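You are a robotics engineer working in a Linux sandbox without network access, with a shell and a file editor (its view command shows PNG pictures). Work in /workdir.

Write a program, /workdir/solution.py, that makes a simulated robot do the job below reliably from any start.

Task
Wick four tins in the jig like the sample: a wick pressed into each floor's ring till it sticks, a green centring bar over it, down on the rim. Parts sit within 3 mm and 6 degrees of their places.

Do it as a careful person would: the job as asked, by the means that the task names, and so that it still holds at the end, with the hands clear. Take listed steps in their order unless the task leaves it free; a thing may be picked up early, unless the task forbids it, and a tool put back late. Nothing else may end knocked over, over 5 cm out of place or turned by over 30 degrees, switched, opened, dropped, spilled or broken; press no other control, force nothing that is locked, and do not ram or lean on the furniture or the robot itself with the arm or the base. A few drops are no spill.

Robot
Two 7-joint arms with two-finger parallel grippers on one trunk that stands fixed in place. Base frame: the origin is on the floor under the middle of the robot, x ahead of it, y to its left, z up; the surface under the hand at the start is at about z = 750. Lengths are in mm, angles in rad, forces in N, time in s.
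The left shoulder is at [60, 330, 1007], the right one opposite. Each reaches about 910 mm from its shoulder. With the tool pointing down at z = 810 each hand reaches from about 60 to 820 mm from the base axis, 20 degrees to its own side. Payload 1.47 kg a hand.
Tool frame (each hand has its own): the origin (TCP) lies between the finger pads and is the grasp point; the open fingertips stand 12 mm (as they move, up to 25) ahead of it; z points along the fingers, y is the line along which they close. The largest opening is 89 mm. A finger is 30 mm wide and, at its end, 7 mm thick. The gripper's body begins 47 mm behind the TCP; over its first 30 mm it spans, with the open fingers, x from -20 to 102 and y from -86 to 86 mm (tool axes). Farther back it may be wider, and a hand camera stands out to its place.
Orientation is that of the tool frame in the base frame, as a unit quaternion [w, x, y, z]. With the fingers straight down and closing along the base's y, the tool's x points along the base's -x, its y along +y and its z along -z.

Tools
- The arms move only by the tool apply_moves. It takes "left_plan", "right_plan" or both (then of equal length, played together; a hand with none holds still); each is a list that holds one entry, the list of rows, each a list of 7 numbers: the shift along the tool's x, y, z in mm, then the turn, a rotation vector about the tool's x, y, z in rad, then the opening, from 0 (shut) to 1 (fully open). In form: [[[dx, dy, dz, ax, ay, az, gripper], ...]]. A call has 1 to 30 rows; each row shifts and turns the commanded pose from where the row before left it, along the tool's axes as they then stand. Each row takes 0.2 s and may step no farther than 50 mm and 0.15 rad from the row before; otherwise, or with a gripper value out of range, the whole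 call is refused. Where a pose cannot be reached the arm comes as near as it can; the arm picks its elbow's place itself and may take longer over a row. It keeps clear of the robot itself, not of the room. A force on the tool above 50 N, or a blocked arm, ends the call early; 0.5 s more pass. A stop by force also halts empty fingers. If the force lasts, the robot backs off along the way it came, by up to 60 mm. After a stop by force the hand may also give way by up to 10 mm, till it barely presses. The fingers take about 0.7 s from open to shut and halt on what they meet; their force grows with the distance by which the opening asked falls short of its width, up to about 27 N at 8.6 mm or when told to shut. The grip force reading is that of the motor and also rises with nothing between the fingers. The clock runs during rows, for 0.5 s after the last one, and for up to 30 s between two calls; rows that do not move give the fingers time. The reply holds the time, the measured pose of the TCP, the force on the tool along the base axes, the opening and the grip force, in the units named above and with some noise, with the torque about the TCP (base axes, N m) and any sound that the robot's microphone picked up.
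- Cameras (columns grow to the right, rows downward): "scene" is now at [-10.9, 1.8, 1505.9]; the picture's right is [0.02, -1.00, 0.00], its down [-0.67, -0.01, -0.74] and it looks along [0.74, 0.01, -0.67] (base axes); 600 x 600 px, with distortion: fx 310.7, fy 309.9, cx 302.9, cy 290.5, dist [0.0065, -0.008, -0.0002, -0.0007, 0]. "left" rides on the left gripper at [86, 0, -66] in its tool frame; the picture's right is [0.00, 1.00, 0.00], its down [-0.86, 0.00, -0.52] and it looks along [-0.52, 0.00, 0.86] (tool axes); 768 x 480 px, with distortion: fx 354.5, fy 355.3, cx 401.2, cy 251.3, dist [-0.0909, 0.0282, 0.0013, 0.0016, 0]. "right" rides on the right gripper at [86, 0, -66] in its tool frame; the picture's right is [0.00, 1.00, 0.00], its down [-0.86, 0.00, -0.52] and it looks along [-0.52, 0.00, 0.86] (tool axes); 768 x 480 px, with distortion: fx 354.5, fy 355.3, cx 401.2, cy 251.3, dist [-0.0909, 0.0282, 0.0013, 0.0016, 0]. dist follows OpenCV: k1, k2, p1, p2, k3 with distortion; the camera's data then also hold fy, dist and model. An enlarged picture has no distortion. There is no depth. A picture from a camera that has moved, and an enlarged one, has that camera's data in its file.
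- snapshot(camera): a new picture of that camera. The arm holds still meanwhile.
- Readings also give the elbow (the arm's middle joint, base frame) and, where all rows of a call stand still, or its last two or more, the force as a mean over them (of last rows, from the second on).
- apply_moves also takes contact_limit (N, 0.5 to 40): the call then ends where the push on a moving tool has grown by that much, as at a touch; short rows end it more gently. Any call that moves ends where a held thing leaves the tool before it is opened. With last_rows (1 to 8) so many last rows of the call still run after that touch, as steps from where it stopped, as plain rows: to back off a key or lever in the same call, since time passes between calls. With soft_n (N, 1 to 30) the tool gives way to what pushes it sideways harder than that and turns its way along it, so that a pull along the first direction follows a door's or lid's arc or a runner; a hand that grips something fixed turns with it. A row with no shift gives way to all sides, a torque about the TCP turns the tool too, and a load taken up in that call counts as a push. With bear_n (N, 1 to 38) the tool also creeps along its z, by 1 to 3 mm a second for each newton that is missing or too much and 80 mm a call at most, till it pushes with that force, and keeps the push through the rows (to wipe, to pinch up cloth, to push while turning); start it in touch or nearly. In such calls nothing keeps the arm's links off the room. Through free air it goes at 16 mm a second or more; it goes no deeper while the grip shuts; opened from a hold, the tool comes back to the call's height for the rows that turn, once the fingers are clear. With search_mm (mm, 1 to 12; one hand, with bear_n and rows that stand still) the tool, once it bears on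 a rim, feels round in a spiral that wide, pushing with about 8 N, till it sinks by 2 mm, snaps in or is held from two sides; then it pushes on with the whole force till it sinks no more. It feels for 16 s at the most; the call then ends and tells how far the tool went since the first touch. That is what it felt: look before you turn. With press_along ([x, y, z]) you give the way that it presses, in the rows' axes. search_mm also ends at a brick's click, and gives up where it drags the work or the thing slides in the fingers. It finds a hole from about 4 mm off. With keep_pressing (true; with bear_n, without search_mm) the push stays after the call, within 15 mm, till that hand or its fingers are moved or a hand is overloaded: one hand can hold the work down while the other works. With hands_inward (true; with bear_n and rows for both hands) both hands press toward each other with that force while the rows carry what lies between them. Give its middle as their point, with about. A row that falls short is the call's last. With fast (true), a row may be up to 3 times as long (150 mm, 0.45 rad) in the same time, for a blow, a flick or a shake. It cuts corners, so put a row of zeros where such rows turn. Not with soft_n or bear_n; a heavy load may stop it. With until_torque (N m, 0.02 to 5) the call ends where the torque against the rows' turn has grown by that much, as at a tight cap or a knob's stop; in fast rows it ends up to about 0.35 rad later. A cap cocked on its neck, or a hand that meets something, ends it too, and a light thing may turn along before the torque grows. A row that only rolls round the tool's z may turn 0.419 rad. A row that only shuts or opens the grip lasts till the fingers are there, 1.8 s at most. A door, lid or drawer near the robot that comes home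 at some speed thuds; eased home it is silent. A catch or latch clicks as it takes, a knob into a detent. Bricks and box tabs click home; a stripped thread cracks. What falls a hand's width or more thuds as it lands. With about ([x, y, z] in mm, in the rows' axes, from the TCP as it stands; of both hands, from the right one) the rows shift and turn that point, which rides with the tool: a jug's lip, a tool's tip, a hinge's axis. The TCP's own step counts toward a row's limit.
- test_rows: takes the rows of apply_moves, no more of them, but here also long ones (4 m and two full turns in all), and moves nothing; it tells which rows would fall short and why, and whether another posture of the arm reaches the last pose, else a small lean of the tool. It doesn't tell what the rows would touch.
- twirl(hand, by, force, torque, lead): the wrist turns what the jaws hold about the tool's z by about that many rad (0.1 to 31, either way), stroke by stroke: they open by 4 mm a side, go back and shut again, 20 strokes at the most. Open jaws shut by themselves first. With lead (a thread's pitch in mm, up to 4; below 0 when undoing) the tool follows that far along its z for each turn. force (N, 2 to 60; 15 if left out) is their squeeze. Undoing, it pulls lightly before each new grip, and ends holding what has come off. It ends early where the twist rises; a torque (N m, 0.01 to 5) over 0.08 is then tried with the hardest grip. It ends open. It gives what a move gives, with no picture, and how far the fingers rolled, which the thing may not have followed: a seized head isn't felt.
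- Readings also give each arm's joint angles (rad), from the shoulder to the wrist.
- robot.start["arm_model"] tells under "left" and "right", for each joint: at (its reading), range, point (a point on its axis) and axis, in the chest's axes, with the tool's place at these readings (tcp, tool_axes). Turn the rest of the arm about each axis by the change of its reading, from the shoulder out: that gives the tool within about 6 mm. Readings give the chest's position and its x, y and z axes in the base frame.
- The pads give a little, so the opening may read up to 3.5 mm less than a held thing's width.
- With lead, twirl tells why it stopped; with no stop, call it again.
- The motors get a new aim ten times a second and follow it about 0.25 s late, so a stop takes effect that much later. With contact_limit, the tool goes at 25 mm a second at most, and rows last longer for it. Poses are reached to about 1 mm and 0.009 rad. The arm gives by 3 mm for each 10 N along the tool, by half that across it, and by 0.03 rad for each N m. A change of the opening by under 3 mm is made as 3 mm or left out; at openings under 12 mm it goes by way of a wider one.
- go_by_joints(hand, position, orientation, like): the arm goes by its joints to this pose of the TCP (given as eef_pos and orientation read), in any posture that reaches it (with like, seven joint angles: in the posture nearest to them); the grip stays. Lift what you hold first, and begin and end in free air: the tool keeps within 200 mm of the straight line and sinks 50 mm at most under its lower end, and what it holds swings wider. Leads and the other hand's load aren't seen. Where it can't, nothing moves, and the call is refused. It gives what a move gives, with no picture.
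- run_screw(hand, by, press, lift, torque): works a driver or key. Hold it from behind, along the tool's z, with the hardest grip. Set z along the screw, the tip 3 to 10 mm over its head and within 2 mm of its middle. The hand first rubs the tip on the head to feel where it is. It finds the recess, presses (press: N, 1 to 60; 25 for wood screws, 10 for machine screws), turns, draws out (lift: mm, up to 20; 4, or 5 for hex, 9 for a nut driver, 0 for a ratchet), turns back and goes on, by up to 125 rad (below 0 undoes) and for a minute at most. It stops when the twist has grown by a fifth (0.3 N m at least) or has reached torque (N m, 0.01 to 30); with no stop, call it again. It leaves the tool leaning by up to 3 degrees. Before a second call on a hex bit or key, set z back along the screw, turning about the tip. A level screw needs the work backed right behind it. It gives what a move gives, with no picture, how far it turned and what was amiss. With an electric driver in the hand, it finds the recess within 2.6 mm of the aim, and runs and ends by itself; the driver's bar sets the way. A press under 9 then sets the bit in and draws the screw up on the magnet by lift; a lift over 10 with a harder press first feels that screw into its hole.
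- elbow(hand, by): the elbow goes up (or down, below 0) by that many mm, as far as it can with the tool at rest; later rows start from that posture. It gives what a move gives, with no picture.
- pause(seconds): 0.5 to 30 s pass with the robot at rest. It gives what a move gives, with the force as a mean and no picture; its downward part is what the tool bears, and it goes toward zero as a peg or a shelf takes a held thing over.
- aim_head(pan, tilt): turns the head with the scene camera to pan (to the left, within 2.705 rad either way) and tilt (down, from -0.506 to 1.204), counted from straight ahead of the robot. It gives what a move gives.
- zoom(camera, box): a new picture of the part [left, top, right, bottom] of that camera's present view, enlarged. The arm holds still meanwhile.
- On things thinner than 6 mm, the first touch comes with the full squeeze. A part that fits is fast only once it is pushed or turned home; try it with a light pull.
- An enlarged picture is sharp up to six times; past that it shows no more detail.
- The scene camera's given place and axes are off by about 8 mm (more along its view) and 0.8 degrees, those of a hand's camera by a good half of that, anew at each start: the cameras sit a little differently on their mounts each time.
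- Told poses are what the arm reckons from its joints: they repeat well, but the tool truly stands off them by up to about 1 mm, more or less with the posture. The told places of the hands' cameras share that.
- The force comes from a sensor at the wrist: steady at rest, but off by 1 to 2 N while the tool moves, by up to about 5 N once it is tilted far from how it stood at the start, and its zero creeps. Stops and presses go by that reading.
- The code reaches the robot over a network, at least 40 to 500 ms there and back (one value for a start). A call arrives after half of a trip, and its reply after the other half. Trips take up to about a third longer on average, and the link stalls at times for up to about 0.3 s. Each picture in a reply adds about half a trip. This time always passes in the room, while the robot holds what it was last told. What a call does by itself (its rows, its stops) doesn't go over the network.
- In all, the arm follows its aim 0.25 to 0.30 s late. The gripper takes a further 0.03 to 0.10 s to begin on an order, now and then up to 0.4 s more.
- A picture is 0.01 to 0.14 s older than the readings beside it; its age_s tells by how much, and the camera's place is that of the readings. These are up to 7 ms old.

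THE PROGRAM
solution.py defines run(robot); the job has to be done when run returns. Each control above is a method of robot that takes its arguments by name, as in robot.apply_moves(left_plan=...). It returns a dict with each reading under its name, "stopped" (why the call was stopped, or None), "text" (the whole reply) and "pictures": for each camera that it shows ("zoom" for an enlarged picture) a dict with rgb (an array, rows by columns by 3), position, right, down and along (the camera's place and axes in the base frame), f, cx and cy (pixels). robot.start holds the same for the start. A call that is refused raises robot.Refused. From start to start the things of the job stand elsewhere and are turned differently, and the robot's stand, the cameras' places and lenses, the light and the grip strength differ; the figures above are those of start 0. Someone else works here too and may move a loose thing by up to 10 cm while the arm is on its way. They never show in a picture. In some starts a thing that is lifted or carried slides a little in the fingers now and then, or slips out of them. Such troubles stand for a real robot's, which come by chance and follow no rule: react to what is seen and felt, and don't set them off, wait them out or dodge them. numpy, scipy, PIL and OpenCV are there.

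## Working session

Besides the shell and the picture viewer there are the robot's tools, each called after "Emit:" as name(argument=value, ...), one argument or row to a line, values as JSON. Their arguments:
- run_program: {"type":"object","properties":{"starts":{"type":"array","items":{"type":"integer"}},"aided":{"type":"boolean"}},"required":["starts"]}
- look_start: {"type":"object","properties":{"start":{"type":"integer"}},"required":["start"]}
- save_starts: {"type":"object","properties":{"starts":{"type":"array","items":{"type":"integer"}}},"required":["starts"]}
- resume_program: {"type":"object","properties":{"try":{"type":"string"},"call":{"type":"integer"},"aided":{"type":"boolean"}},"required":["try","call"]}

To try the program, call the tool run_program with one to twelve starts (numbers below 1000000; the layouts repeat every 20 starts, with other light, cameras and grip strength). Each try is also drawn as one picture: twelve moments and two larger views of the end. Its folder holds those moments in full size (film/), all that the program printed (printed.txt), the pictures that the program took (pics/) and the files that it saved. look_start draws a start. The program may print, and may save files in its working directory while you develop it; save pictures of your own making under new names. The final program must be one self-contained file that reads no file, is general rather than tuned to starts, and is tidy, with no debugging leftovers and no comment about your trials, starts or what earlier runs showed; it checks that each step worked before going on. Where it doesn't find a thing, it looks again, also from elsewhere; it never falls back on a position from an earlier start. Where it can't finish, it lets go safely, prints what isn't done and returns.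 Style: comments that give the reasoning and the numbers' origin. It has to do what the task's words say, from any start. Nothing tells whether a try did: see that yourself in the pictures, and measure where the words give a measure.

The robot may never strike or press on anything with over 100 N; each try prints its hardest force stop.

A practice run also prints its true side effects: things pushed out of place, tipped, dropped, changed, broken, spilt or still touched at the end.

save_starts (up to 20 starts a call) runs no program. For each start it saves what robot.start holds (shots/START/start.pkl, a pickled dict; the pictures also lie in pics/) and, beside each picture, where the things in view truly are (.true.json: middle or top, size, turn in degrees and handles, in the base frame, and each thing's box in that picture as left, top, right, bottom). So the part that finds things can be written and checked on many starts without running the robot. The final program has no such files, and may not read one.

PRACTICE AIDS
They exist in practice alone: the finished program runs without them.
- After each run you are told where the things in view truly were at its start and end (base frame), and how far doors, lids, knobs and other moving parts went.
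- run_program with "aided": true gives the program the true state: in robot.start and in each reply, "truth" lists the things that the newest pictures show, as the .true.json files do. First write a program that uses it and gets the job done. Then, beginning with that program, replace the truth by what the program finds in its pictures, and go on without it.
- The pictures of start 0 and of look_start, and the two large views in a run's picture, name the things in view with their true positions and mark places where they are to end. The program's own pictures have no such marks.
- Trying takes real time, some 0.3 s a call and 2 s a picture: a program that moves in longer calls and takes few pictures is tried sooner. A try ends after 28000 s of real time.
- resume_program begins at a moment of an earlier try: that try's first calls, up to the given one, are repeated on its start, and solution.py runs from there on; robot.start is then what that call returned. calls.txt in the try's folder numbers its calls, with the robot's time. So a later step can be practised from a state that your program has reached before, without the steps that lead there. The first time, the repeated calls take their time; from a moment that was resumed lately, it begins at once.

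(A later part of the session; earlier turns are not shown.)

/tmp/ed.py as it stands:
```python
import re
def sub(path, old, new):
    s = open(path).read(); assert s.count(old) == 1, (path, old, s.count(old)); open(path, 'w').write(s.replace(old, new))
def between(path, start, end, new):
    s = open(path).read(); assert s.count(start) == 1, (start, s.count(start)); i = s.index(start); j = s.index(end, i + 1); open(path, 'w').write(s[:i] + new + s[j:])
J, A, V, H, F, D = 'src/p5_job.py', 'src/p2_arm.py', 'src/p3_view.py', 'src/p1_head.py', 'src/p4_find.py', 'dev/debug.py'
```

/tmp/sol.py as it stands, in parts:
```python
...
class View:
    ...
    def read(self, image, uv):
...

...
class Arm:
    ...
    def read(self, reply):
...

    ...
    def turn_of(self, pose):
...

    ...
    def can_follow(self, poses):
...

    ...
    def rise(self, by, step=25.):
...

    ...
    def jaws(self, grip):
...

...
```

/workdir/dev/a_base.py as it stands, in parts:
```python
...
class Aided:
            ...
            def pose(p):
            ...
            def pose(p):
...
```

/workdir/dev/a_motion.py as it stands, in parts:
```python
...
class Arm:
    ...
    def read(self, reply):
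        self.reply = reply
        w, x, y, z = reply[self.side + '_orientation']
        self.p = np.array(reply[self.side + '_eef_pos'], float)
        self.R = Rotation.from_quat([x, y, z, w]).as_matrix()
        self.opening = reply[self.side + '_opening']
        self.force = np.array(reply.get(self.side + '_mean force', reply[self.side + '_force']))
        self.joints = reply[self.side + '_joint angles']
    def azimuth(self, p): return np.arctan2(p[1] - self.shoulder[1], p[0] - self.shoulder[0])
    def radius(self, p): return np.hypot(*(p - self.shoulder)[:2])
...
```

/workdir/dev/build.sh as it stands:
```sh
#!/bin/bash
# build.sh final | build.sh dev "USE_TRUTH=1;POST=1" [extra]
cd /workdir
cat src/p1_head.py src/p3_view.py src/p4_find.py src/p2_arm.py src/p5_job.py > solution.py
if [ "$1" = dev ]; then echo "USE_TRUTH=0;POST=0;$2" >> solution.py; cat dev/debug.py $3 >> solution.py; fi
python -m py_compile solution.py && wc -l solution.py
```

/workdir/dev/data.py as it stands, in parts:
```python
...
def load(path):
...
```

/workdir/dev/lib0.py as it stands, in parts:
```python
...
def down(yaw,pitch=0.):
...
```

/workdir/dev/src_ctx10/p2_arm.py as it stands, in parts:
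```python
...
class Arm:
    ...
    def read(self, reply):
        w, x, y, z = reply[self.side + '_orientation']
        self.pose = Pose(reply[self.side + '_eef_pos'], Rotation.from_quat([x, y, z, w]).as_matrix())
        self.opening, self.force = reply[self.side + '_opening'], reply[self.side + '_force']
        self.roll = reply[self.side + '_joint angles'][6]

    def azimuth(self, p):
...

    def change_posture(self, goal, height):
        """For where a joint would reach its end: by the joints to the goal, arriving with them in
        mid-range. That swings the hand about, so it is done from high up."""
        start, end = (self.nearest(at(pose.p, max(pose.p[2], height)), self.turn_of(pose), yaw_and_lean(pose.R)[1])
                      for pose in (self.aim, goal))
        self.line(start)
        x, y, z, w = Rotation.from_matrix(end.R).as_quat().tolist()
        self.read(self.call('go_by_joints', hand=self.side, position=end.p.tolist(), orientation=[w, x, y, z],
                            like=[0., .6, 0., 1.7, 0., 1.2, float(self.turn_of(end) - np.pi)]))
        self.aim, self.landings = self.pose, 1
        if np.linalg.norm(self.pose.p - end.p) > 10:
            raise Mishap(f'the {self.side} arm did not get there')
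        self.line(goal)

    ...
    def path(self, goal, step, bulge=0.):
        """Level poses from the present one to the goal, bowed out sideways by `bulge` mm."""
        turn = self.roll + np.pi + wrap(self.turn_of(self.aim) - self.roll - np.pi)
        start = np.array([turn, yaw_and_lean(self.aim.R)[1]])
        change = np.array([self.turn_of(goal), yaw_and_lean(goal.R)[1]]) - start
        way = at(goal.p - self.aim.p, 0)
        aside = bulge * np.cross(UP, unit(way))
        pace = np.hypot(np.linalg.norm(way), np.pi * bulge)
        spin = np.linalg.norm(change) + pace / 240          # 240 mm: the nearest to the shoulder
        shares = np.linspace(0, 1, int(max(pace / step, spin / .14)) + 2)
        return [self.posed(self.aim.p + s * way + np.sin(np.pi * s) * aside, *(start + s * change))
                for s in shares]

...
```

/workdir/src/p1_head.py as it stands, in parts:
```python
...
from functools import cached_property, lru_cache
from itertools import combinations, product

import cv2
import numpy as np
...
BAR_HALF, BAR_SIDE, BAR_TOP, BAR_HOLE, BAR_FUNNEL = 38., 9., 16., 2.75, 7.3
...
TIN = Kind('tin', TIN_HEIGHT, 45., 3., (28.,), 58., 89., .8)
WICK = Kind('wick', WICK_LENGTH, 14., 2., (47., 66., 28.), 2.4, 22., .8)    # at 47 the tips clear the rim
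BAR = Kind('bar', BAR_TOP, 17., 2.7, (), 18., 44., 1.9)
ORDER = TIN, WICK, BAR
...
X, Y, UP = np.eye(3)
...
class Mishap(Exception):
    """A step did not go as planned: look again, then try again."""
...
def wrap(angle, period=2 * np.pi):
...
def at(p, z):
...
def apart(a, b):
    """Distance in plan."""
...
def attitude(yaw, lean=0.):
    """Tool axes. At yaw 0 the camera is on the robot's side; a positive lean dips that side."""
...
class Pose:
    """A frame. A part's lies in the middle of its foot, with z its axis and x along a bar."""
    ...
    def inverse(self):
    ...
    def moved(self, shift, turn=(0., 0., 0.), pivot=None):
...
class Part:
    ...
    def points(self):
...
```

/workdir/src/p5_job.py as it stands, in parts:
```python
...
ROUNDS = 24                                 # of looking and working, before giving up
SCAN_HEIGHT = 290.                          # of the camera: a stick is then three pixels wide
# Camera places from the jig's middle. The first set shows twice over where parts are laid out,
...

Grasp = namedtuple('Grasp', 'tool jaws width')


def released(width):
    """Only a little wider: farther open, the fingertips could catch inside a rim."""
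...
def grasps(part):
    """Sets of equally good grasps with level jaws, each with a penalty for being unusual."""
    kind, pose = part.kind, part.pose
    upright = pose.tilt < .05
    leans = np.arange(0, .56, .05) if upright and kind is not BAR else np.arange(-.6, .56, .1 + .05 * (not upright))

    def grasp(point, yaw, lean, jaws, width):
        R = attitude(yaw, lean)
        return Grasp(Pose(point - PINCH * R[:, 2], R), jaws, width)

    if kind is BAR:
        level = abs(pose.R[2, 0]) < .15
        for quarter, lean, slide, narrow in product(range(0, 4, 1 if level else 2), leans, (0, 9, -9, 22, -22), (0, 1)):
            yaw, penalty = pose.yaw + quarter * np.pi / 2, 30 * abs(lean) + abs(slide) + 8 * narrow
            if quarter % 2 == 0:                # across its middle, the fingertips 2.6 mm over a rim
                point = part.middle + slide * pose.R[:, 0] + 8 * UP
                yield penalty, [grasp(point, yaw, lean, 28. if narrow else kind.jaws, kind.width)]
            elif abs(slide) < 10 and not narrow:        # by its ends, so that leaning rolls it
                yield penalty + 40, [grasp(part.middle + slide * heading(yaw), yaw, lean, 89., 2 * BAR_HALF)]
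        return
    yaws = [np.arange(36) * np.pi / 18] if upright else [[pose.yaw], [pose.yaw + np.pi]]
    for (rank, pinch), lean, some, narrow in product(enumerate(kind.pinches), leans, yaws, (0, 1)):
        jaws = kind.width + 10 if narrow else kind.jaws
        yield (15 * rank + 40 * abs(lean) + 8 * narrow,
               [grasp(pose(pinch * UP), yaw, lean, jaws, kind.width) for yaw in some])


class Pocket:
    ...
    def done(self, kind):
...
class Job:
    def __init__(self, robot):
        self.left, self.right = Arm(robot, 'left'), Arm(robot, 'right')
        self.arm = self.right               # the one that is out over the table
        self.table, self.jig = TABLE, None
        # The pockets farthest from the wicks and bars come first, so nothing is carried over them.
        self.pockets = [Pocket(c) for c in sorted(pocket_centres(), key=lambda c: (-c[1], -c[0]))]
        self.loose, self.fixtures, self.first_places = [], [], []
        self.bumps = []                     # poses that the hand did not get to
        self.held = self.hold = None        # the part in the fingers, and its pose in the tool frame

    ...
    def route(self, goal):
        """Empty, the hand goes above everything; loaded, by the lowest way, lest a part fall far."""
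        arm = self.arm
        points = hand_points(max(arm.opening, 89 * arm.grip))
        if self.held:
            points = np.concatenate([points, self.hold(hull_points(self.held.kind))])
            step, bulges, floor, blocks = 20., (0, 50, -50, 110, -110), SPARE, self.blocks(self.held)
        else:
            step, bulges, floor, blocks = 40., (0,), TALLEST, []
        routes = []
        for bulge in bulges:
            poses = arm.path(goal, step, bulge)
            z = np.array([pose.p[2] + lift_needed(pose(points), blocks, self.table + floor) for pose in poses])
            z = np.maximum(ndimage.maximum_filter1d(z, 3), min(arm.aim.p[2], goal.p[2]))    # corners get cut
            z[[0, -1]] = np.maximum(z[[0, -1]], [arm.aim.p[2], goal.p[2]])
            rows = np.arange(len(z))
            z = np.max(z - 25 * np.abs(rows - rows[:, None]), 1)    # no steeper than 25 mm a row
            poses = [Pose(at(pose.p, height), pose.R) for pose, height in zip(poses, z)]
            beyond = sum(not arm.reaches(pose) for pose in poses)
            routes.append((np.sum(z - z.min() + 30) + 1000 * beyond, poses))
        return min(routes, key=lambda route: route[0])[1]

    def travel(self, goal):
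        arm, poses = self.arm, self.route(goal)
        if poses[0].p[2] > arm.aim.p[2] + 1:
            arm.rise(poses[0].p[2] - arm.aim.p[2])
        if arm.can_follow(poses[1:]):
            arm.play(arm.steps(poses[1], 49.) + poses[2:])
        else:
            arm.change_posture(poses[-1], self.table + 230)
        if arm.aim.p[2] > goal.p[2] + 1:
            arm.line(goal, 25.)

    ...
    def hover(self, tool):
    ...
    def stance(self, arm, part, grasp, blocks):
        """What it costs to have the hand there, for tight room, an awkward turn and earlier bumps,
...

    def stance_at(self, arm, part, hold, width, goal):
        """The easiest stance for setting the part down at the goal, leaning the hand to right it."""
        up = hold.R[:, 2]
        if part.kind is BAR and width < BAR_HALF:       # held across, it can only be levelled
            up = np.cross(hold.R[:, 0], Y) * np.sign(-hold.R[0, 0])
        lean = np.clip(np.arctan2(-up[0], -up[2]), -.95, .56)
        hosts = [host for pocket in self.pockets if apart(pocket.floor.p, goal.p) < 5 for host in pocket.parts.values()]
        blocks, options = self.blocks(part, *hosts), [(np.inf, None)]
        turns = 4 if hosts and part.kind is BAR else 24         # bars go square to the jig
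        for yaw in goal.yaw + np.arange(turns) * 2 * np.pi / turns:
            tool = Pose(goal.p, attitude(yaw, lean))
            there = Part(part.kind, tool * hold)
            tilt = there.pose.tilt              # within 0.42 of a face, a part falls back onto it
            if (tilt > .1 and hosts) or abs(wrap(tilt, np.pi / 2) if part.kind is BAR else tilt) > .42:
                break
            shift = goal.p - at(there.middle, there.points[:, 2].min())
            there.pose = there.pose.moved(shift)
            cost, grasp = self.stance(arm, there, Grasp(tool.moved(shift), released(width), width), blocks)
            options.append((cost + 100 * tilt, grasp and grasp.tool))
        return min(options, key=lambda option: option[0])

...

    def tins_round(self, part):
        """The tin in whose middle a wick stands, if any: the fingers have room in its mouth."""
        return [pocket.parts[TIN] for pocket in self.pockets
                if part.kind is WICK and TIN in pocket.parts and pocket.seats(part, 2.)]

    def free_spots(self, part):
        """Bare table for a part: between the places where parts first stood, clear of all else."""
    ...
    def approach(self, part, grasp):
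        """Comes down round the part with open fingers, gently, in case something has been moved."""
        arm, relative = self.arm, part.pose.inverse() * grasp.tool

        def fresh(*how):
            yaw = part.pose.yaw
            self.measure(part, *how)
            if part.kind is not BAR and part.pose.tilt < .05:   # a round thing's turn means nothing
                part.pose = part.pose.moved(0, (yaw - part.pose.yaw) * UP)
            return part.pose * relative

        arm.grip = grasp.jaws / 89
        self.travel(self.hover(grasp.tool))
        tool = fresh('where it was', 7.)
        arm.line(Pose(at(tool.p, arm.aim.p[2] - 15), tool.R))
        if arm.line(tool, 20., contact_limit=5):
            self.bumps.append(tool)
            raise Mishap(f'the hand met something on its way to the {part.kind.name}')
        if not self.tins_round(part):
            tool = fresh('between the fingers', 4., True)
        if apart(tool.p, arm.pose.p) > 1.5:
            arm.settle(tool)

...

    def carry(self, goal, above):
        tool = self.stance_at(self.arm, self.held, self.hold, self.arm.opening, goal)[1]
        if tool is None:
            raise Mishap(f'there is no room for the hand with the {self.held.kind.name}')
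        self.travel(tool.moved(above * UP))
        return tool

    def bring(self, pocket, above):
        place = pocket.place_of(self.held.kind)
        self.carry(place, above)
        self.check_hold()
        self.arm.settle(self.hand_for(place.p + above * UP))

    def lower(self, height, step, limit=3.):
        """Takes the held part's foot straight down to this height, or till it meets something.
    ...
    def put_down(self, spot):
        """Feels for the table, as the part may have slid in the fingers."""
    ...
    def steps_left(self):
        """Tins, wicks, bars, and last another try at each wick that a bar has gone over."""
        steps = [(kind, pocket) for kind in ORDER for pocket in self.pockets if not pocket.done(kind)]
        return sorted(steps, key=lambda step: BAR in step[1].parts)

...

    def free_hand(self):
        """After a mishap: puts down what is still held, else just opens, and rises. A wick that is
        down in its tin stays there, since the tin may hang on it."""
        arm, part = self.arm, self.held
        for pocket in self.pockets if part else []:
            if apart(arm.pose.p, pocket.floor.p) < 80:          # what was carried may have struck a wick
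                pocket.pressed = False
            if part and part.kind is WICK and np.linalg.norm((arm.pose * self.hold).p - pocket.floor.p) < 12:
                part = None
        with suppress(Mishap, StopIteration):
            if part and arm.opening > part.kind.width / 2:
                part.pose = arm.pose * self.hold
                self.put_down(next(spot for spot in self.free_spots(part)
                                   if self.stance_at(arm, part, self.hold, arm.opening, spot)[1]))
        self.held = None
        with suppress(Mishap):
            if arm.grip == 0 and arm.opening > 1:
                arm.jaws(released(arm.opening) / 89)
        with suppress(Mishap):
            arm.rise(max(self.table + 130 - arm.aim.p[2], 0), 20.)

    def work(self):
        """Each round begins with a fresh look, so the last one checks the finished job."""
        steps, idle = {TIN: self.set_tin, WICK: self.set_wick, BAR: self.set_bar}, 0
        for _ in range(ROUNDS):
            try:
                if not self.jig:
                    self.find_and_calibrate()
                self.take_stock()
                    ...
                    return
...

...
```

```bash
cd /workdir; python - <<'E'
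import pickle,glob,numpy as np
np.set_printoptions(precision=2,suppress=True,linewidth=200)
fs=sorted(glob.glob('shots/*/start.pkl'),key=lambda f:int(f.split('/')[1]))
s=pickle.load(open(fs[0],'rb')); m=s['arm_model']['left']
print(m.keys() if isinstance(m,dict) else type(m)); print(str(m)[:1500])
for f in fs[:20]:
    s=pickle.load(open(f,'rb')); print(f.split('/')[1], np.array(s['left_joint angles']), np.array(s['right_joint angles']), s['left_eef_pos'])
E
ls dev
```

```text
dict_keys(['at', 'range', 'point', 'axis', 'slides', 'tcp', 'tool_axes'])
{'at': [1.06675, -0.42115, -0.3906, 2.04937, -0.15708, 1.48545, -2.4213], 'range': [[-3.05433, 3.05433], [-2.02458, 2.05949], [-3.05433, 3.05433], [-0.05236, 3.15905], [-3.05433, 3.05433], [-1.65806, 3.10669], [-3.05433, 3.05433]], 'point': [[60.0, 330.0, 0.0], [60.0, 330.0, 0.0], [2.2, 434.9, 267.4], [41.1, 405.7, 287.2], [310.3, 185.3, 334.5], [310.3, 185.3, 334.5], [367.5, 135.2, 237.5]], 'axis': [[0.0, 0.0, -1.0], [0.8756, 0.483, 0.0], [0.1974, -0.358, -0.9126], [0.6419, 0.7508, -0.1556], [-0.7486, 0.6576, 0.0847], [0.66, 0.7513, 0.0003], [-0.0006, 0.0001, 1.0]], 'slides': [False, False, False, False, False, False, False], 'tcp': [367.6, 135.1, 87.7], 'tool_axes': [[-1.0, 0.0005, -0.0006], [0.0005, 1.0, -0.0001], [0.0006, -0.0001, -1.0]]}
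0 [ 1.07 -0.42 -0.39  2.05 -0.16  1.49 -2.42] [ 1.3  -0.71 -0.75  2.19 -0.46  1.52 -2.42] [367.5, 135.2, 1094.7]
1 [ 1.23 -0.54 -0.89  2.1  -0.41  1.41 -2.66] [ 0.84 -0.32 -0.19  2.04 -0.06  1.42 -2.47] [449.1, 289.4, 1044.6]
2 [ 1.03 -0.35 -0.55  2.06 -0.18  1.38 -2.59] [ 0.53 -0.09 -0.01  1.97 -0.    1.26 -2.62] [425.2, 183.5, 1062.1]
3 [ 0.64 -0.39 -0.27  2.09 -0.1   1.44 -2.73] [ 1.12 -0.19 -0.61  2.11 -0.12  1.19 -2.57] [409.0, 216.1, 1079.7]
4 [-0.88 -0.5   0.32  2.1   0.15  1.52  2.53] [ 0.69  0.27  0.08  1.63 -0.02  1.25 -2.37] [363.5, 476.8, 1100.8]
5 [ 0.65 -0.37 -0.27  2.1  -0.1   1.41 -2.72] [ 1.07 -0.41 -0.4   2.1  -0.15  1.42 -2.41] [412.9, 209.6, 1071.9]
6 [ 1.37 -0.98 -0.75  2.11 -0.62  1.81 -2.42] [ 0.45 -0.04  0.1   1.98  0.    1.21 -2.59] [375.6, 326.6, 1096.9]
7 [ 0.69 -0.27 -0.25  2.1  -0.07  1.3  -2.68] [ 1.02 -0.48 -0.38  2.13 -0.17  1.47 -2.44] [429.9, 171.6, 1037.9]
8 [ 1.07 -0.56 -0.41  2.13 -0.21  1.53 -2.42] [ 0.82 -0.15 -0.31  2.03 -0.05  1.26 -2.62] [350.7, 174.3, 1097.4]
9 [ 0.68 -0.29 -0.26  2.14 -0.07  1.28 -2.68] [ 1.   -0.45 -0.35  2.05 -0.15  1.51 -2.44] [426.8, 180.0, 1032.4]
10 [ 1.06 -0.37 -0.38  2.06 -0.13  1.42 -2.42] [ 1.6  -0.73 -0.94  2.02 -0.57  1.6  -2.36] [374.0, 115.5, 1076.3]
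11 [ 1.46 -0.69 -0.82  2.1  -0.48  1.55 -2.37] [ 0.63 -0.18  0.06  1.97  0.01  1.35 -2.46] [405.7, 222.8, 1071.9]
12 [-0.99 -0.64  0.7   2.2   0.4   1.46  2.71] [ 0.39 -0.04  0.07  1.93  0.    1.26 -2.69] [407.8, 345.2, 1053.9]
13 [ 0.14  0.12  0.42  1.52 -0.05  1.51 -2.58] [-1.08 -0.68  0.7   2.13  0.41  1.56  2.64] [498.6, 75.0, 1101.7]
14 [ 0.7  -0.24 -0.24  2.03 -0.06  1.34 -2.66] [ 1.43 -0.47 -0.89  2.2  -0.38  1.28 -2.43] [434.1, 159.7, 1054.7]
15 [ 1.07 -0.5  -0.41  2.11 -0.19  1.5  -2.42] [ 1.32 -0.71 -0.73  2.11 -0.45  1.6  -2.43] [358.8, 156.9, 1090.9]
16 [ 1.22 -0.43 -0.96  2.03 -0.36  1.38 -2.77] [ 0.5  -0.09  0.02  2.03  0.    1.21 -2.63] [474.5, 303.7, 1045.8]
17 [ 1.33 -0.73 -0.73  2.11 -0.46  1.62 -2.42] [ 0.79 -0.25 -0.12  2.01 -0.03  1.38 -2.46] [387.5, 252.7, 1088.8]
18 [ 1.73 -0.48 -1.5   1.78 -0.48  1.41 -2.83] [ 0.76 -0.23 -0.09  1.98 -0.02  1.39 -2.46] [548.1, 353.9, 1036.2]
19 [ 0.67 -0.33 -0.27  2.23 -0.09  1.23 -2.7 ] [ 1.42 -0.55 -0.84  2.14 -0.41  1.41 -2.41] [419.1, 196.8, 1011.7]
a_base.py
a_job.py
a_motion.py
b_vision.py
build.sh
data.py
debug.py
e1.py
e2.py
e3.py
e4.py
e5.py
h.py
layouts.py
lib0.py
resume.py
scans.py
sheet.py
src_ctx10
src_ctx5
src_ctx7
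src_ctx8
src_ctx9
sum.sh
t1.py
t10.py
t11.py
t12.py
t13.py
t14.py
t15.py
t16.py
t17.py
t18.py
t19.py
t2.py
t20.py
t21.py
t22.py
t23.py
t24.py
t25.py
t26.py
t27.py
t3.py
t4.py
t5.py
t6.py
t7.py
t7.sh
t8.py
t9.py
track.py
util.py
x1.py
x10.py
x11.py
x2.py
x3.py
x4.py
x5.py
x6.py
x7.py
x8.py
x9.py
```

```bash
cd /workdir; python - <<'E'
import re,glob,numpy as np
for f in sorted(glob.glob('runs/0[4-6]*/log.txt')):
    L=open(f).read().split('\n'); out=[]; J=[]
    for i,l in enumerate(L):
        if l.startswith('change_posture'):
            prev=next((x for x in L[i::-1] if ' J=' in x),'')
            nxt=next(x for x in L[i+1:] if x and not x.startswith('    #'))
            m=re.search(r'op=([\d.]+).*J=(\[.*?\])',prev)
            if m: out.append((l[15],nxt[:11],m.group(1)))
        m=re.search(r' l t=.*op=([\d.]+).*J=\[(.*?)\]',l)
        if m and (abs(float(m.group(1))-18)<.6 or abs(float(m.group(1))-58)<.6 or 1.5<float(m.group(1))<3): J.append([float(v) for v in m.group(2).split()])
    J=np.array(J)
    if len(J)>100: print(f[5:16], 'held J range', J.min(0), J.max(0), [o for o in out if not o[1].startswith('scan')], len(out))
E
```

```text
042_start0/ held J range [-2.8 -1.2  0.8  0.4 -1.3  0.7 -2.8] [ 0.4  1.4  2.8  2.2  0.9  2.2 -0.5] [] 0
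042_start15 held J range [-1.2 -1.3 -2.   0.8 -1.4  0.6 -2.2] [ 2.7  1.2  1.6  2.4 -0.   1.7  2.1] [('l', 'measure wic', '65.6'), ('l', 'change_post', '0.0')] 6
043_start14 held J range [-0.1 -1.4 -1.9  1.1 -1.4  0.5 -2.4] [ 3.   0.8  0.6  2.6  0.2  1.8 -0.2] [('l', 'measure wic', '66.0')] 1
043_start8/ held J range [-0.2 -1.5 -1.8  0.8 -1.4  0.5 -2.6] [ 3.   1.1  0.6  2.7  0.3  1.8 -0.1] [('l', 'measure wic', '65.5')] 1
044_start14 held J range [ 0.5 -1.5 -1.9  1.4 -1.4  0.7 -2.4] [ 3.   0.7  0.1  2.6  0.9  1.8 -0.2] [('l', 'free_hand (', '43.9')] 1
044_start8/ held J range [-0.2 -1.5 -1.7  0.8 -1.4  0.6 -2.3] [ 3.   1.1  0.8  2.6  0.9  1.8 -0. ] [('l', 'measure wic', '25.5')] 1
045_start1/ held J range [ 0.7 -1.6 -1.8  1.4 -1.5  0.6 -2.6] [ 3.1  0.8 -0.1  2.9  0.9  1.9  0.3] [] 0
045_start3/ held J range [ 0.2 -0.1 -1.3  0.8 -0.4  0.6 -2.6] [1.2 1.1 0.3 2.5 1.  1.5 2.2] [] 0
045_start7/ held J range [-0.2 -1.2 -2.1  1.5 -1.3  0.6 -2.4] [3.  0.7 0.6 2.7 0.9 1.6 0.3] [('l', 'measure bar', '16.0')] 1
047_start3/ held J range [-0.1 -1.3 -2.5  0.9 -1.3  0.6 -2.6] [2.5 1.1 0.3 2.4 0.4 1.6 3.1] [('l', 'measure wic', '66.8')] 1
047_start8/ held J range [-0.1 -1.5 -1.7  0.8 -1.4  0.6 -2.6] [ 3.   1.1  0.5  2.6  0.3  1.9 -0.5] [('l', 'measure wic', '65.5')] 1
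048_start3/ held J range [ 0.1 -1.2 -2.5  0.8 -1.3  0.6 -2.6] [2.5 1.1 0.3 2.5 0.8 1.4 3.1] [('l', 'measure wic', '66.8')] 1
048_start9/ held J range [-2.9 -1.5  0.6  0.8 -0.8  0.4 -3. ] [0.4 1.2 2.7 2.3 1.1 1.2 0.9] [] 1
049_start8/ held J range [-0.1 -1.5 -1.7  0.8 -1.4  0.6 -2.6] [ 3.   1.1  0.5  2.6  0.3  1.9 -0.5] [('l', 'measure wic', '21.8')] 1
052_start3/ held J range [ 0.   0.4  0.1  1.9 -0.1  0.8 -2.2] [ 0.1  0.4  0.2  2.  -0.   0.8 -2.2] [] 0
053_start3/ held J range [-0.   0.4  0.1  1.9 -0.1  0.8 -2.2] [ 0.1  0.4  0.2  2.  -0.   0.8 -2.2] [] 0
054_start3/ held J range [ 0.1  0.4  0.1  2.  -0.1  0.8 -2.2] [ 0.1  0.4  0.1  2.  -0.   0.8 -2.2] [] 0
055_start10 held J range [-2.4 -1.2  0.4  0.7 -1.   0.8 -2.4] [ 0.6  1.3  2.2  2.3  1.1  1.5 -0.2] [] 0
055_start3/ held J range [-0.1 -1.4 -2.5  0.8 -1.3  0.7 -2.5] [ 2.9  1.1  0.6  2.4 -0.   1.8  3.1] [('l', 'measure wic', '66.8')] 1
056_start10 held J range [-1.2  0.2  0.6  0.8 -1.2  0.6 -2.4] [ 0.4  1.3  1.3  2.3 -0.3  1.8 -1.3] [] 0
056_start8/ held J range [-0.1 -1.4 -1.7  0.8 -1.4  0.6 -2.6] [ 3.   1.1  0.5  2.6  0.3  1.9 -0.5] [('l', 'measure wic', '65.5')] 1
057_start10 held J range [-2.4 -1.3  0.4  0.8 -1.1  0.8 -2.4] [ 0.6  1.3  2.1  2.3  1.2  1.6 -0.2] [] 0
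057_start13 held J range [ 0.9 -0.5 -1.2  0.8 -0.4  0.4 -2.7] [ 1.7  1.1 -0.3  2.8  0.7  1.5 -0.7] [] 1
057_start4/ held J range [ 0.4 -1.1 -2.1  1.6 -1.1  0.6 -2.6] [ 3.   0.6 -0.7  2.9  0.6  1.6  0.4] [] 1
057_start6/ held J range [-0.6  0.   0.2  0.9 -0.7  0.6 -2.4] [ 0.5  1.1  0.6  2.3  0.8  1.4 -0.1] [] 0
058_start13 held J range [ 0.9 -1.1 -1.7  0.8 -1.2  0.4 -2.7] [ 2.8  1.1 -0.2  2.8  0.7  1.5 -0.6] [] 1
058_start3/ held J range [ 0.2 -1.3 -2.   0.8 -1.   0.6 -2.7] [2.9 1.1 0.2 2.5 1.  1.8 2.2] [] 0
059_start3/ held J range [ 0.4  0.1 -0.6  1.7 -0.   0.7 -2.5] [ 0.8  0.5  0.1  2.3  0.3  1.  -2.3] [] 0
060_start3/ held J range [ 0.1  0.1 -0.6  1.7 -0.1  0.7 -2.5] [ 1.   0.5  0.3  2.3  0.3  1.  -2.2] [] 0
062_start3/ held J range [ 0.7  0.1 -0.6  1.7  0.1  0.7 -2.5] [ 0.9  0.5 -0.4  2.3  0.3  1.  -2.4] [] 0
063_start15 held J range [-1.1 -1.3 -1.7  0.8 -1.3  0.6 -2.2] [ 2.7  1.1  1.6  2.4  1.   1.7 -0.4] [('l', 'measure wic', '66.0'), ('l', 'change_post', '0.0'), ('l', 'change_post', '0.0'), ('l', 'change_post', '0.0'), ('l', 'change_post', '0.0'), ('l', 'change_post', '0.0')] 15
063_start19 held J range [ 0.9 -1.4 -1.9  1.3 -1.4  0.5 -2.9] [ 3.   0.9 -0.3  2.7  0.6  1.8 -0.3] [] 0
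063_start5/ held J range [ 0.2 -1.4 -1.8  0.8 -1.4  0.6 -2.8] [ 3.   0.9  0.2  2.4  0.8  1.6 -0.3] [('l', 'measure wic', '15.9')] 2
063_start59 held J range [ 0.9 -1.4 -1.9  1.3 -1.4  0.7 -2.7] [ 3.   0.9 -0.4  2.7  0.5  1.8  0.4] [] 0
```

```bash
cd /workdir; python - <<'E'
exec(open('/tmp/ed.py').read())
sub(A,"""        self.roll = reply[self.side + '_joint angles'][6]
""","""        self.joints = reply[self.side + '_joint angles']
""")
sub(A,"""        turn = self.roll + np.pi + wrap(self.turn_of(self.aim) - self.roll - np.pi)
""","""        turn = self.joints[6] + np.pi + wrap(self.turn_of(self.aim) - self.joints[6] - np.pi)
""")
sub(A,"""    def change_posture(self, goal, height):
        \"\"\"For where a joint would reach its end: by the joints to the goal, arriving with them in
        mid-range. That swings the hand about, so it is done from high up.\"\"\"
""","""    def wound_up(self):
        \"\"\"Passing near the shoulder leaves the first and third joints turned against each other.\"\"\"
        return max(abs(self.joints[0]), abs(self.joints[2])) > 2.3

    def change_posture(self, goal, height):
        \"\"\"For where a joint would reach its end: by the joints to the goal, arriving with them in
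        mid-range. That swings the hand about, so it is done from high up.\"\"\"
""")
sub(J,"""np.arange(-.6, .56, .1 + .05 * (not upright))""","""np.arange(-.9, .56, .1 + .05 * (not upright))""")
between(J,"    def stance_at(self","    def tins_round",'''    def stances_at(self, arm, part, hold, width, goal):
        """Costs and poses for setting the part down at the goal, the easiest first. The hand leans
        to right the part, as far as the arm's reach and the camera's room over the table allow."""
        up = hold.R[:, 2]
        if part.kind is BAR and width < BAR_HALF:       # held across, it can only be levelled
            up = np.cross(hold.R[:, 0], Y) * np.sign(-hold.R[0, 0])
        lean = np.clip(np.arctan2(-up[0], -up[2]), -.95, .56)
        hosts = [host for pocket in self.pockets if apart(pocket.floor.p, goal.p) < 5 for host in pocket.parts.values()]
        blocks, options = self.blocks(part, *hosts), []
        turns = 4 if hosts and part.kind is BAR else 24         # bars go square to the jig
        for yaw in goal.yaw + np.arange(turns) * 2 * np.pi / turns:
            tool = Pose(goal.p, attitude(yaw, lean))
            there = Part(part.kind, tool * hold)
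            tilt = there.pose.tilt              # within 0.42 of a face, a part falls back onto it
            if (tilt > .1 and hosts) or abs(wrap(tilt, np.pi / 2) if part.kind is BAR else tilt) > .42:
                break
            shift = goal.p - at(there.middle, there.points[:, 2].min())
            there.pose = there.pose.moved(shift)
            cost, grasp = self.stance(arm, there, Grasp(tool.moved(shift), released(width), width), blocks)
            options += [(cost + 100 * tilt, grasp.tool)] if grasp else []
        return sorted(options, key=cost_of)

    def choose_grasp(self, arm, part, goals):
        """The best grasp from which the part can be set down at one of the goals, and that goal."""
        blocks, best = self.blocks(part, *self.tins_round(part)), (np.inf, None, None)
        for penalty, options in sorted(grasps(part), key=cost_of):
            if penalty > best[0]:
                break
            cost, grasp = min((self.stance(arm, part, grasp, blocks) for grasp in options), key=cost_of)
            for goal in goals if cost + penalty < best[0] else []:
                stances = self.stances_at(arm, part, grasp.tool.inverse() * part.pose, grasp.width, goal)
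                if stances:
                    best = min(best, (cost + penalty + stances[0][0], grasp, goal), key=cost_of)
                    break
        return best[1:]

''')
sub(J,"""Grasp = namedtuple('Grasp', 'tool jaws width')
""","""Grasp = namedtuple('Grasp', 'tool jaws width')
cost_of = itemgetter(0)
""")
sub(H,"""from itertools import combinations, product
""","""from itertools import combinations, product
from operator import itemgetter
""")
sub(J,"""        return min(routes, key=lambda route: route[0])[1]
""","""        return min(routes, key=cost_of)[1]
""")
sub(J,"""        self.travel(self.hover(grasp.tool))
        tool = fresh""","""        self.travel(self.hover(grasp.tool))
        if arm.wound_up():
            with suppress(Mishap):
                arm.change_posture(arm.aim, self.table + SWING_HEIGHT)
        tool = fresh""")
sub(J,"""            arm.change_posture(poses[-1], self.table + 230)
""","""            arm.change_posture(poses[-1], self.table + SWING_HEIGHT)
""")
sub(J,"""SCAN_HEIGHT = 290. """,""" SWING_HEIGHT = 230.                         # of the TCP: it may sink 50 mm, and a wick hangs 75 mm under it
SCAN_HEIGHT = 290. """.lstrip())
between(J,"    def carry(self","    def bring(",'''    def carry(self, goal, above):
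        """To the easiest stance that the arm gets to without a change of posture, if there is one."""
        tools = [tool for _, tool in self.stances_at(self.arm, self.held, self.hold, self.arm.opening, goal)]
        if not tools:
            raise Mishap(f'there is no room for the hand with the {self.held.kind.name}')
        direct = (tool for tool in tools if self.arm.can_follow(self.route(tool.moved(above * UP)) + [tool]))
        tool = next(direct, tools[0])
        self.travel(tool.moved(above * UP))
        return tool

''')
between(J,"    def free_hand(","    def work(",'''    def free_hand(self):
        """After a mishap: puts what is still held on a free spot, else down where it is, and rises.
        A wick that is down in its tin stays there, since the tin may hang on it."""
        arm = self.arm
        for pocket in self.pockets if self.held else []:
            if apart(arm.pose.p, pocket.floor.p) < 80:          # what was carried may have struck a wick
                pocket.pressed = False
        if self.held:
            self.held.pose = arm.pose * self.hold
            potted = self.held.kind is WICK and any(np.linalg.norm(self.held.pose.p - pocket.floor.p) < 12
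                                                    for pocket in self.pockets)
            if potted or arm.opening < self.held.kind.width / 2:
                self.held = None
        for spot in self.free_spots(self.held) if self.held else []:
            with suppress(Mishap):
                if self.held and arm.opening > self.held.kind.width / 2:
                    self.put_down(spot)
        with suppress(Mishap):
            if self.held:
                self.lower(self.table, 3.)
        self.held = None
        with suppress(Mishap):
            if arm.grip == 0 and arm.opening > 1:
                arm.jaws(released(arm.opening) / 89)
        with suppress(Mishap):
            arm.rise(max(self.table + 130 - arm.aim.p[2], 0), 20.)

''')
sub(J,"""        steps = [(kind, pocket) for kind in ORDER for pocket in self.pockets if not pocket.done(kind)]
""","""        steps = [(kind, pocket) for kind in ORDER for pocket in self.pockets[::-1 if kind is TIN else 1]
                 if not pocket.done(kind)]
""")
sub(J,"""        # The pockets farthest from the wicks and bars come first, so nothing is carried over them.
""","""        # Filled in this order, or in the reverse one for tins, nothing is carried over a full pocket.
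""")
E
grep -n "stance_at\|self.roll\|\.roll" src/*.py dev/debug.py
```

```text
(no output)
```

```bash
cd /workdir; python - <<'E'
exec(open('/tmp/ed.py').read())
between(J,"    def free_hand(","    def work(",'''    def holding(self):
        return self.held and self.arm.opening > self.held.kind.width / 2

    def unload(self):
        """Puts what is held on a free spot, else straight down. A wick that is down in its tin
        stays there, since the tin may hang on it."""
        part = self.held
        part.pose = self.arm.pose * self.hold
        if part.kind is WICK and any(np.linalg.norm(part.pose.p - pocket.floor.p) < 12 for pocket in self.pockets):
            return
        for spot in self.free_spots(part):
            with suppress(Mishap):
                if self.holding():
                    self.put_down(spot)
        if self.holding():
            self.lower(self.table, 3.)

    def free_hand(self):
        """After a mishap: lets go safely, and rises."""
        arm = self.arm
        for pocket in self.pockets:             # what was carried may have struck a wick
            pocket.pressed &= not self.held or apart(arm.pose.p, pocket.floor.p) > 80
        with suppress(Mishap):
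            if self.holding():
                self.unload()
        self.held = None
        with suppress(Mishap):
            if arm.grip == 0 and arm.opening > 1:
                arm.jaws(released(arm.opening) / 89)
        with suppress(Mishap):
            arm.rise(max(self.table + 130 - arm.aim.p[2], 0), 20.)

''')
E
dev/build.sh dev "CHAOS=dict(tin=.05,wick=.03,bar=.03,most=8)"
```

```text
1730 solution.py
```

Emit:
run_program(
  starts=[11,12,16],
  aided=true,
)

```text
start 11: the program ran to its end; ended at 3044 s after 1732 calls; force stops 0; side effects: none; picture: runs/065_start11/film.png
truly, at the start (base frame, mm): wicking jig middle [574.0, 200.0, 761.0], turned -80.0 degrees; candle tin middle [569.0, 369.0, 771.0], turned -102.0 degrees; tabbed wick middle [579.0, -17.0, 796.0], turned -88.0 degrees; centring bar middle [403.0, 246.0, 758.0], turned -110.0 degrees; candle tin middle [441.0, 545.0, 771.0], turned -75.0 degrees; tabbed wick middle [580.0, -55.0, 796.0], turned -88.0 degrees; centring bar middle [430.0, 25.0, 758.0], turned -116.0 degrees; candle tin middle [406.0, 367.0, 771.0], turned -136.0 degrees; tabbed wick middle [582.0, -93.0, 796.0], turned -88.0 degrees; centring bar middle [482.0, -47.0, 758.0], turned 4.0 degrees; candle tin middle [512.0, 454.0, 771.0], turned -83.0 degrees; tabbed wick middle [583.0, -131.0, 796.0], turned -88.0 degrees; centring bar middle [432.0, -154.0, 758.0], turned 146.0 degrees; wick plate middle [578.0, -74.0, 754.0], turned -88.0 degrees
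truly, at the end (base frame, mm): wicking jig middle [574.0, 200.0, 761.0], turned -80.0 degrees; candle tin middle [569.0, 369.0, 771.0], turned -102.0 degrees; tabbed wick middle [579.0, -17.0, 796.0], turned -88.0 degrees; centring bar middle [384.0, 202.0, 758.0], turned -96.0 degrees; candle tin middle [441.0, 545.0, 771.0], turned -75.0 degrees; tabbed wick middle [580.0, -55.0, 796.0], turned -88.0 degrees; centring bar middle [430.0, 25.0, 758.0], turned -116.0 degrees; candle tin middle [449.0, 289.0, 781.0], turned -145.0 degrees; tabbed wick middle [582.0, -93.0, 796.0], turned -88.0 degrees; centring bar middle [482.0, -47.0, 758.0], turned 4.0 degrees; candle tin middle [512.0, 454.0, 771.0], turned -83.0 degrees; tabbed wick middle [583.0, -131.0, 796.0], turned -88.0 degrees; centring bar middle [432.0, -154.0, 758.0], turned 146.0 degrees; sample board middle [765.0, 268.0, 793.0], turned -85.0 degrees; record card middle [748.0, 514.0, 751.0], turned -88.0 degrees; wick plate middle [578.0, -74.0, 754.0], turned -88.0 degrees
truly, parts that move: spray button slides from 0 (shut) to 4 (open) mm: -0 at the start, -0 to -0 on the way, -0 at the end
Looking again, since chaos.
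Looking again, since chaos.
Looking again, since the tin is not between the fingers.
Looking again, since the tin is not where it was.
Looking again, since the tin is not where it was.
Looking again, since the tin is not where it was.
Looking again, since the tin is not where it was.
Looking again, since the tin is not where it was.
Looking again, since the tin is not where it was.
Looking again, since the tin is not between the fingers.
Looking again, since the tin is not between the fingers.
Looking again, since the tin is not where it was.
Looking again, since the tin is not between the fingers.
Looking again, since the tin is not where it was.
Looking again, since the tin is not between the fingers.
Looking again, since the tin is not between the fingers.
Looking again, since the tin is not between the fingers.
Looking again, since the tin is not where it was.
Looking again, since the tin is not between the fingers.
Looking again, since the tin is not where it was.
Looking again, since the tin is not between the fingers.
Looking again, since the tin is not where it was.
Looking again, since the tin is not between the fingers.
Looking again, since the tin is not where it was.
Not done: tin 4, tin 3, tin 2, tin 1, wick 1, wick 2, wick 3, wick 4, bar 1, bar 2, bar 3, bar 4
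presses  Dt cp Dt t 3043.5 cpu 878

start 12: the program ran to its end; ended at 2184 s after 1643 calls; force stops 0; side effects: none; picture: runs/065_start12/film.png
truly, at the start (base frame, mm): wicking jig middle [565.0, 190.0, 761.0], turned -90.0 degrees; candle tin middle [406.0, 382.0, 771.0], turned 55.0 degrees; tabbed wick middle [537.0, -29.0, 796.0], turned -117.0 degrees; centring bar middle [387.0, 76.0, 758.0], turned 58.0 degrees; candle tin middle [516.0, 495.0, 771.0], turned 4.0 degrees; tabbed wick middle [520.0, -63.0, 796.0], turned -117.0 degrees; centring bar middle [399.0, 228.0, 758.0], turned -63.0 degrees; candle tin middle [572.0, 361.0, 771.0], turned 144.0 degrees; tabbed wick middle [503.0, -97.0, 796.0], turned -117.0 degrees; centring bar middle [498.0, 53.0, 758.0], turned 27.0 degrees; candle tin middle [420.0, 521.0, 771.0], turned -68.0 degrees; tabbed wick middle [486.0, -131.0, 796.0], turned -117.0 degrees; centring bar middle [412.0, -149.0, 758.0], turned -85.0 degrees; wick plate middle [508.0, -79.0, 754.0], turned -117.0 degrees; metal sheet middle [779.0, -88.0, 751.0], turned -93.0 degrees; candle jar middle [839.0, -1.0, 798.0], turned -20.0 degrees
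truly, at the end (base frame, mm): wicking jig middle [565.0, 190.0, 761.0], turned -90.0 degrees; candle tin middle [518.0, 143.0, 783.0], turned 36.0 degrees; tabbed wick middle [612.0, 237.0, 803.0], turned -145.0 degrees; centring bar middle [612.0, 142.0, 806.0], turned 89.0 degrees; candle tin middle [517.0, 236.0, 783.0], turned -35.0 degrees; centring bar middle [613.0, 237.0, 806.0], turned -91.0 degrees; candle tin middle [612.0, 142.0, 783.0], turned -108.0 degrees; tabbed wick middle [612.0, 143.0, 803.0], turned -123.0 degrees; centring bar middle [518.0, 236.0, 806.0], turned 90.0 degrees; candle tin middle [612.0, 237.0, 783.0], turned -108.0 degrees; tabbed wick middle [518.0, 142.0, 803.0], turned -88.0 degrees; centring bar middle [517.0, 142.0, 806.0], turned -91.0 degrees; wick plate middle [508.0, -79.0, 754.0], turned -116.0 degrees; metal sheet middle [779.0, -88.0, 751.0], turned -93.0 degrees; candle jar middle [839.0, -1.0, 798.0], turned -20.0 degrees; scent strip middle [931.0, -248.0, 750.0], turned 21.0 degrees
truly, parts that move: spray button slides from 0 (shut) to 4 (open) mm: -0 at the start, -0 to -0 on the way, -0 at the end
Looking again, since chaos.
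Looking again, since the tin is not between the fingers.
Looking again, since chaos.
Looking again, since chaos.
Looking again, since chaos.
Looking again, since chaos.
Looking again, since chaos.
Looking again, since the tin is not between the fingers.
Looking again, since the tin is not between the fingers.
Looking again, since the tin is not between the fingers.
Looking again, since chaos.
Looking again, since chaos.
Looking again, since the wick meets something in its tin.
Looking again, since the left arm stopped in row 9 (left hand): the held thing left the tool.
All four tins are wicked.
presses  cp Dt cp Dt Dt cp Dt cp Dt cp Dt Dt Dt 1+ 2+ 3+ 4+ |1+ |2+ |3+ cp |4- 4+ t 2183.5 cpu 398

start 16: the program ran to its end; ended at 1606 s after 1172 calls; force stops 0; side effects: none; picture: runs/065_start16/film.png
truly, at the start (base frame, mm): wicking jig middle [565.0, 240.0, 761.0], turned -90.0 degrees; candle tin middle [470.0, 455.0, 771.0], turned -90.0 degrees; tabbed wick middle [583.0, 36.0, 796.0], turned -87.0 degrees; centring bar middle [410.0, 195.0, 758.0], turned 119.0 degrees; candle tin middle [449.0, 590.0, 771.0], turned -111.0 degrees; tabbed wick middle [585.0, -2.0, 796.0], turned -87.0 degrees; centring bar middle [397.0, 61.0, 758.0], turned -87.0 degrees; candle tin middle [567.0, 401.0, 771.0], turned 133.0 degrees; tabbed wick middle [587.0, -40.0, 796.0], turned -87.0 degrees; centring bar middle [479.0, -53.0, 758.0], turned -38.0 degrees; candle tin middle [416.0, 320.0, 771.0], turned 144.0 degrees; tabbed wick middle [589.0, -78.0, 796.0], turned -87.0 degrees; centring bar middle [500.0, 32.0, 758.0], turned -15.0 degrees; wick plate middle [583.0, -21.0, 754.0], turned -87.0 degrees; sample board middle [744.0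, 317.0, 793.0], turned -98.0 degrees; metal sheet middle [779.0, -38.0, 751.0], turned -93.0 degrees
truly, at the end (base frame, mm): wicking jig middle [564.0, 240.0, 761.0], turned -90.0 degrees; candle tin middle [517.0, 288.0, 783.0], turned -103.0 degrees; centring bar middle [612.0, 287.0, 806.0], turned 90.0 degrees; candle tin middle [612.0, 287.0, 783.0], turned -143.0 degrees; centring bar middle [518.0, 288.0, 806.0], turned -90.0 degrees; candle tin middle [611.0, 192.0, 783.0], turned 115.0 degrees; tabbed wick middle [612.0, 192.0, 803.0], turned -131.0 degrees; centring bar middle [517.0, 193.0, 806.0], turned -91.0 degrees; candle tin middle [516.0, 192.0, 783.0], turned 137.0 degrees; tabbed wick middle [517.0, 192.0, 803.0], turned -71.0 degrees; centring bar middle [611.0, 192.0, 806.0], turned 90.0 degrees; wick plate middle [583.0, -21.0, 754.0], turned -87.0 degrees; metal sheet middle [779.0, -38.0, 751.0], turned -93.0 degrees; candle jar middle [839.0, 49.0, 798.0], turned -20.0 degrees; scent strip middle [931.0, -198.0, 750.0], turned 21.0 degrees; scent strip middle [924.0, -238.0, 750.0], turned 8.0 degrees
truly, parts that move: spray button slides from 0 (shut) to 4 (open) mm: -0 at the start, -0 to -0 on the way, -0 at the end
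Looking again, since chaos.
Looking again, since chaos.
Looking again, since chaos.
Looking again, since chaos.
Looking again, since chaos.
Looking again, since chaos.
Looking again, since chaos.
Looking again, since chaos.
All four tins are wicked.
presses  Db Dt Dt Dt Dt Dt 1+ Dw Dw 2+ 3+ 4+ |1+ |2+ |3- 3+ |4+ t 1606.0 cpu 280
```

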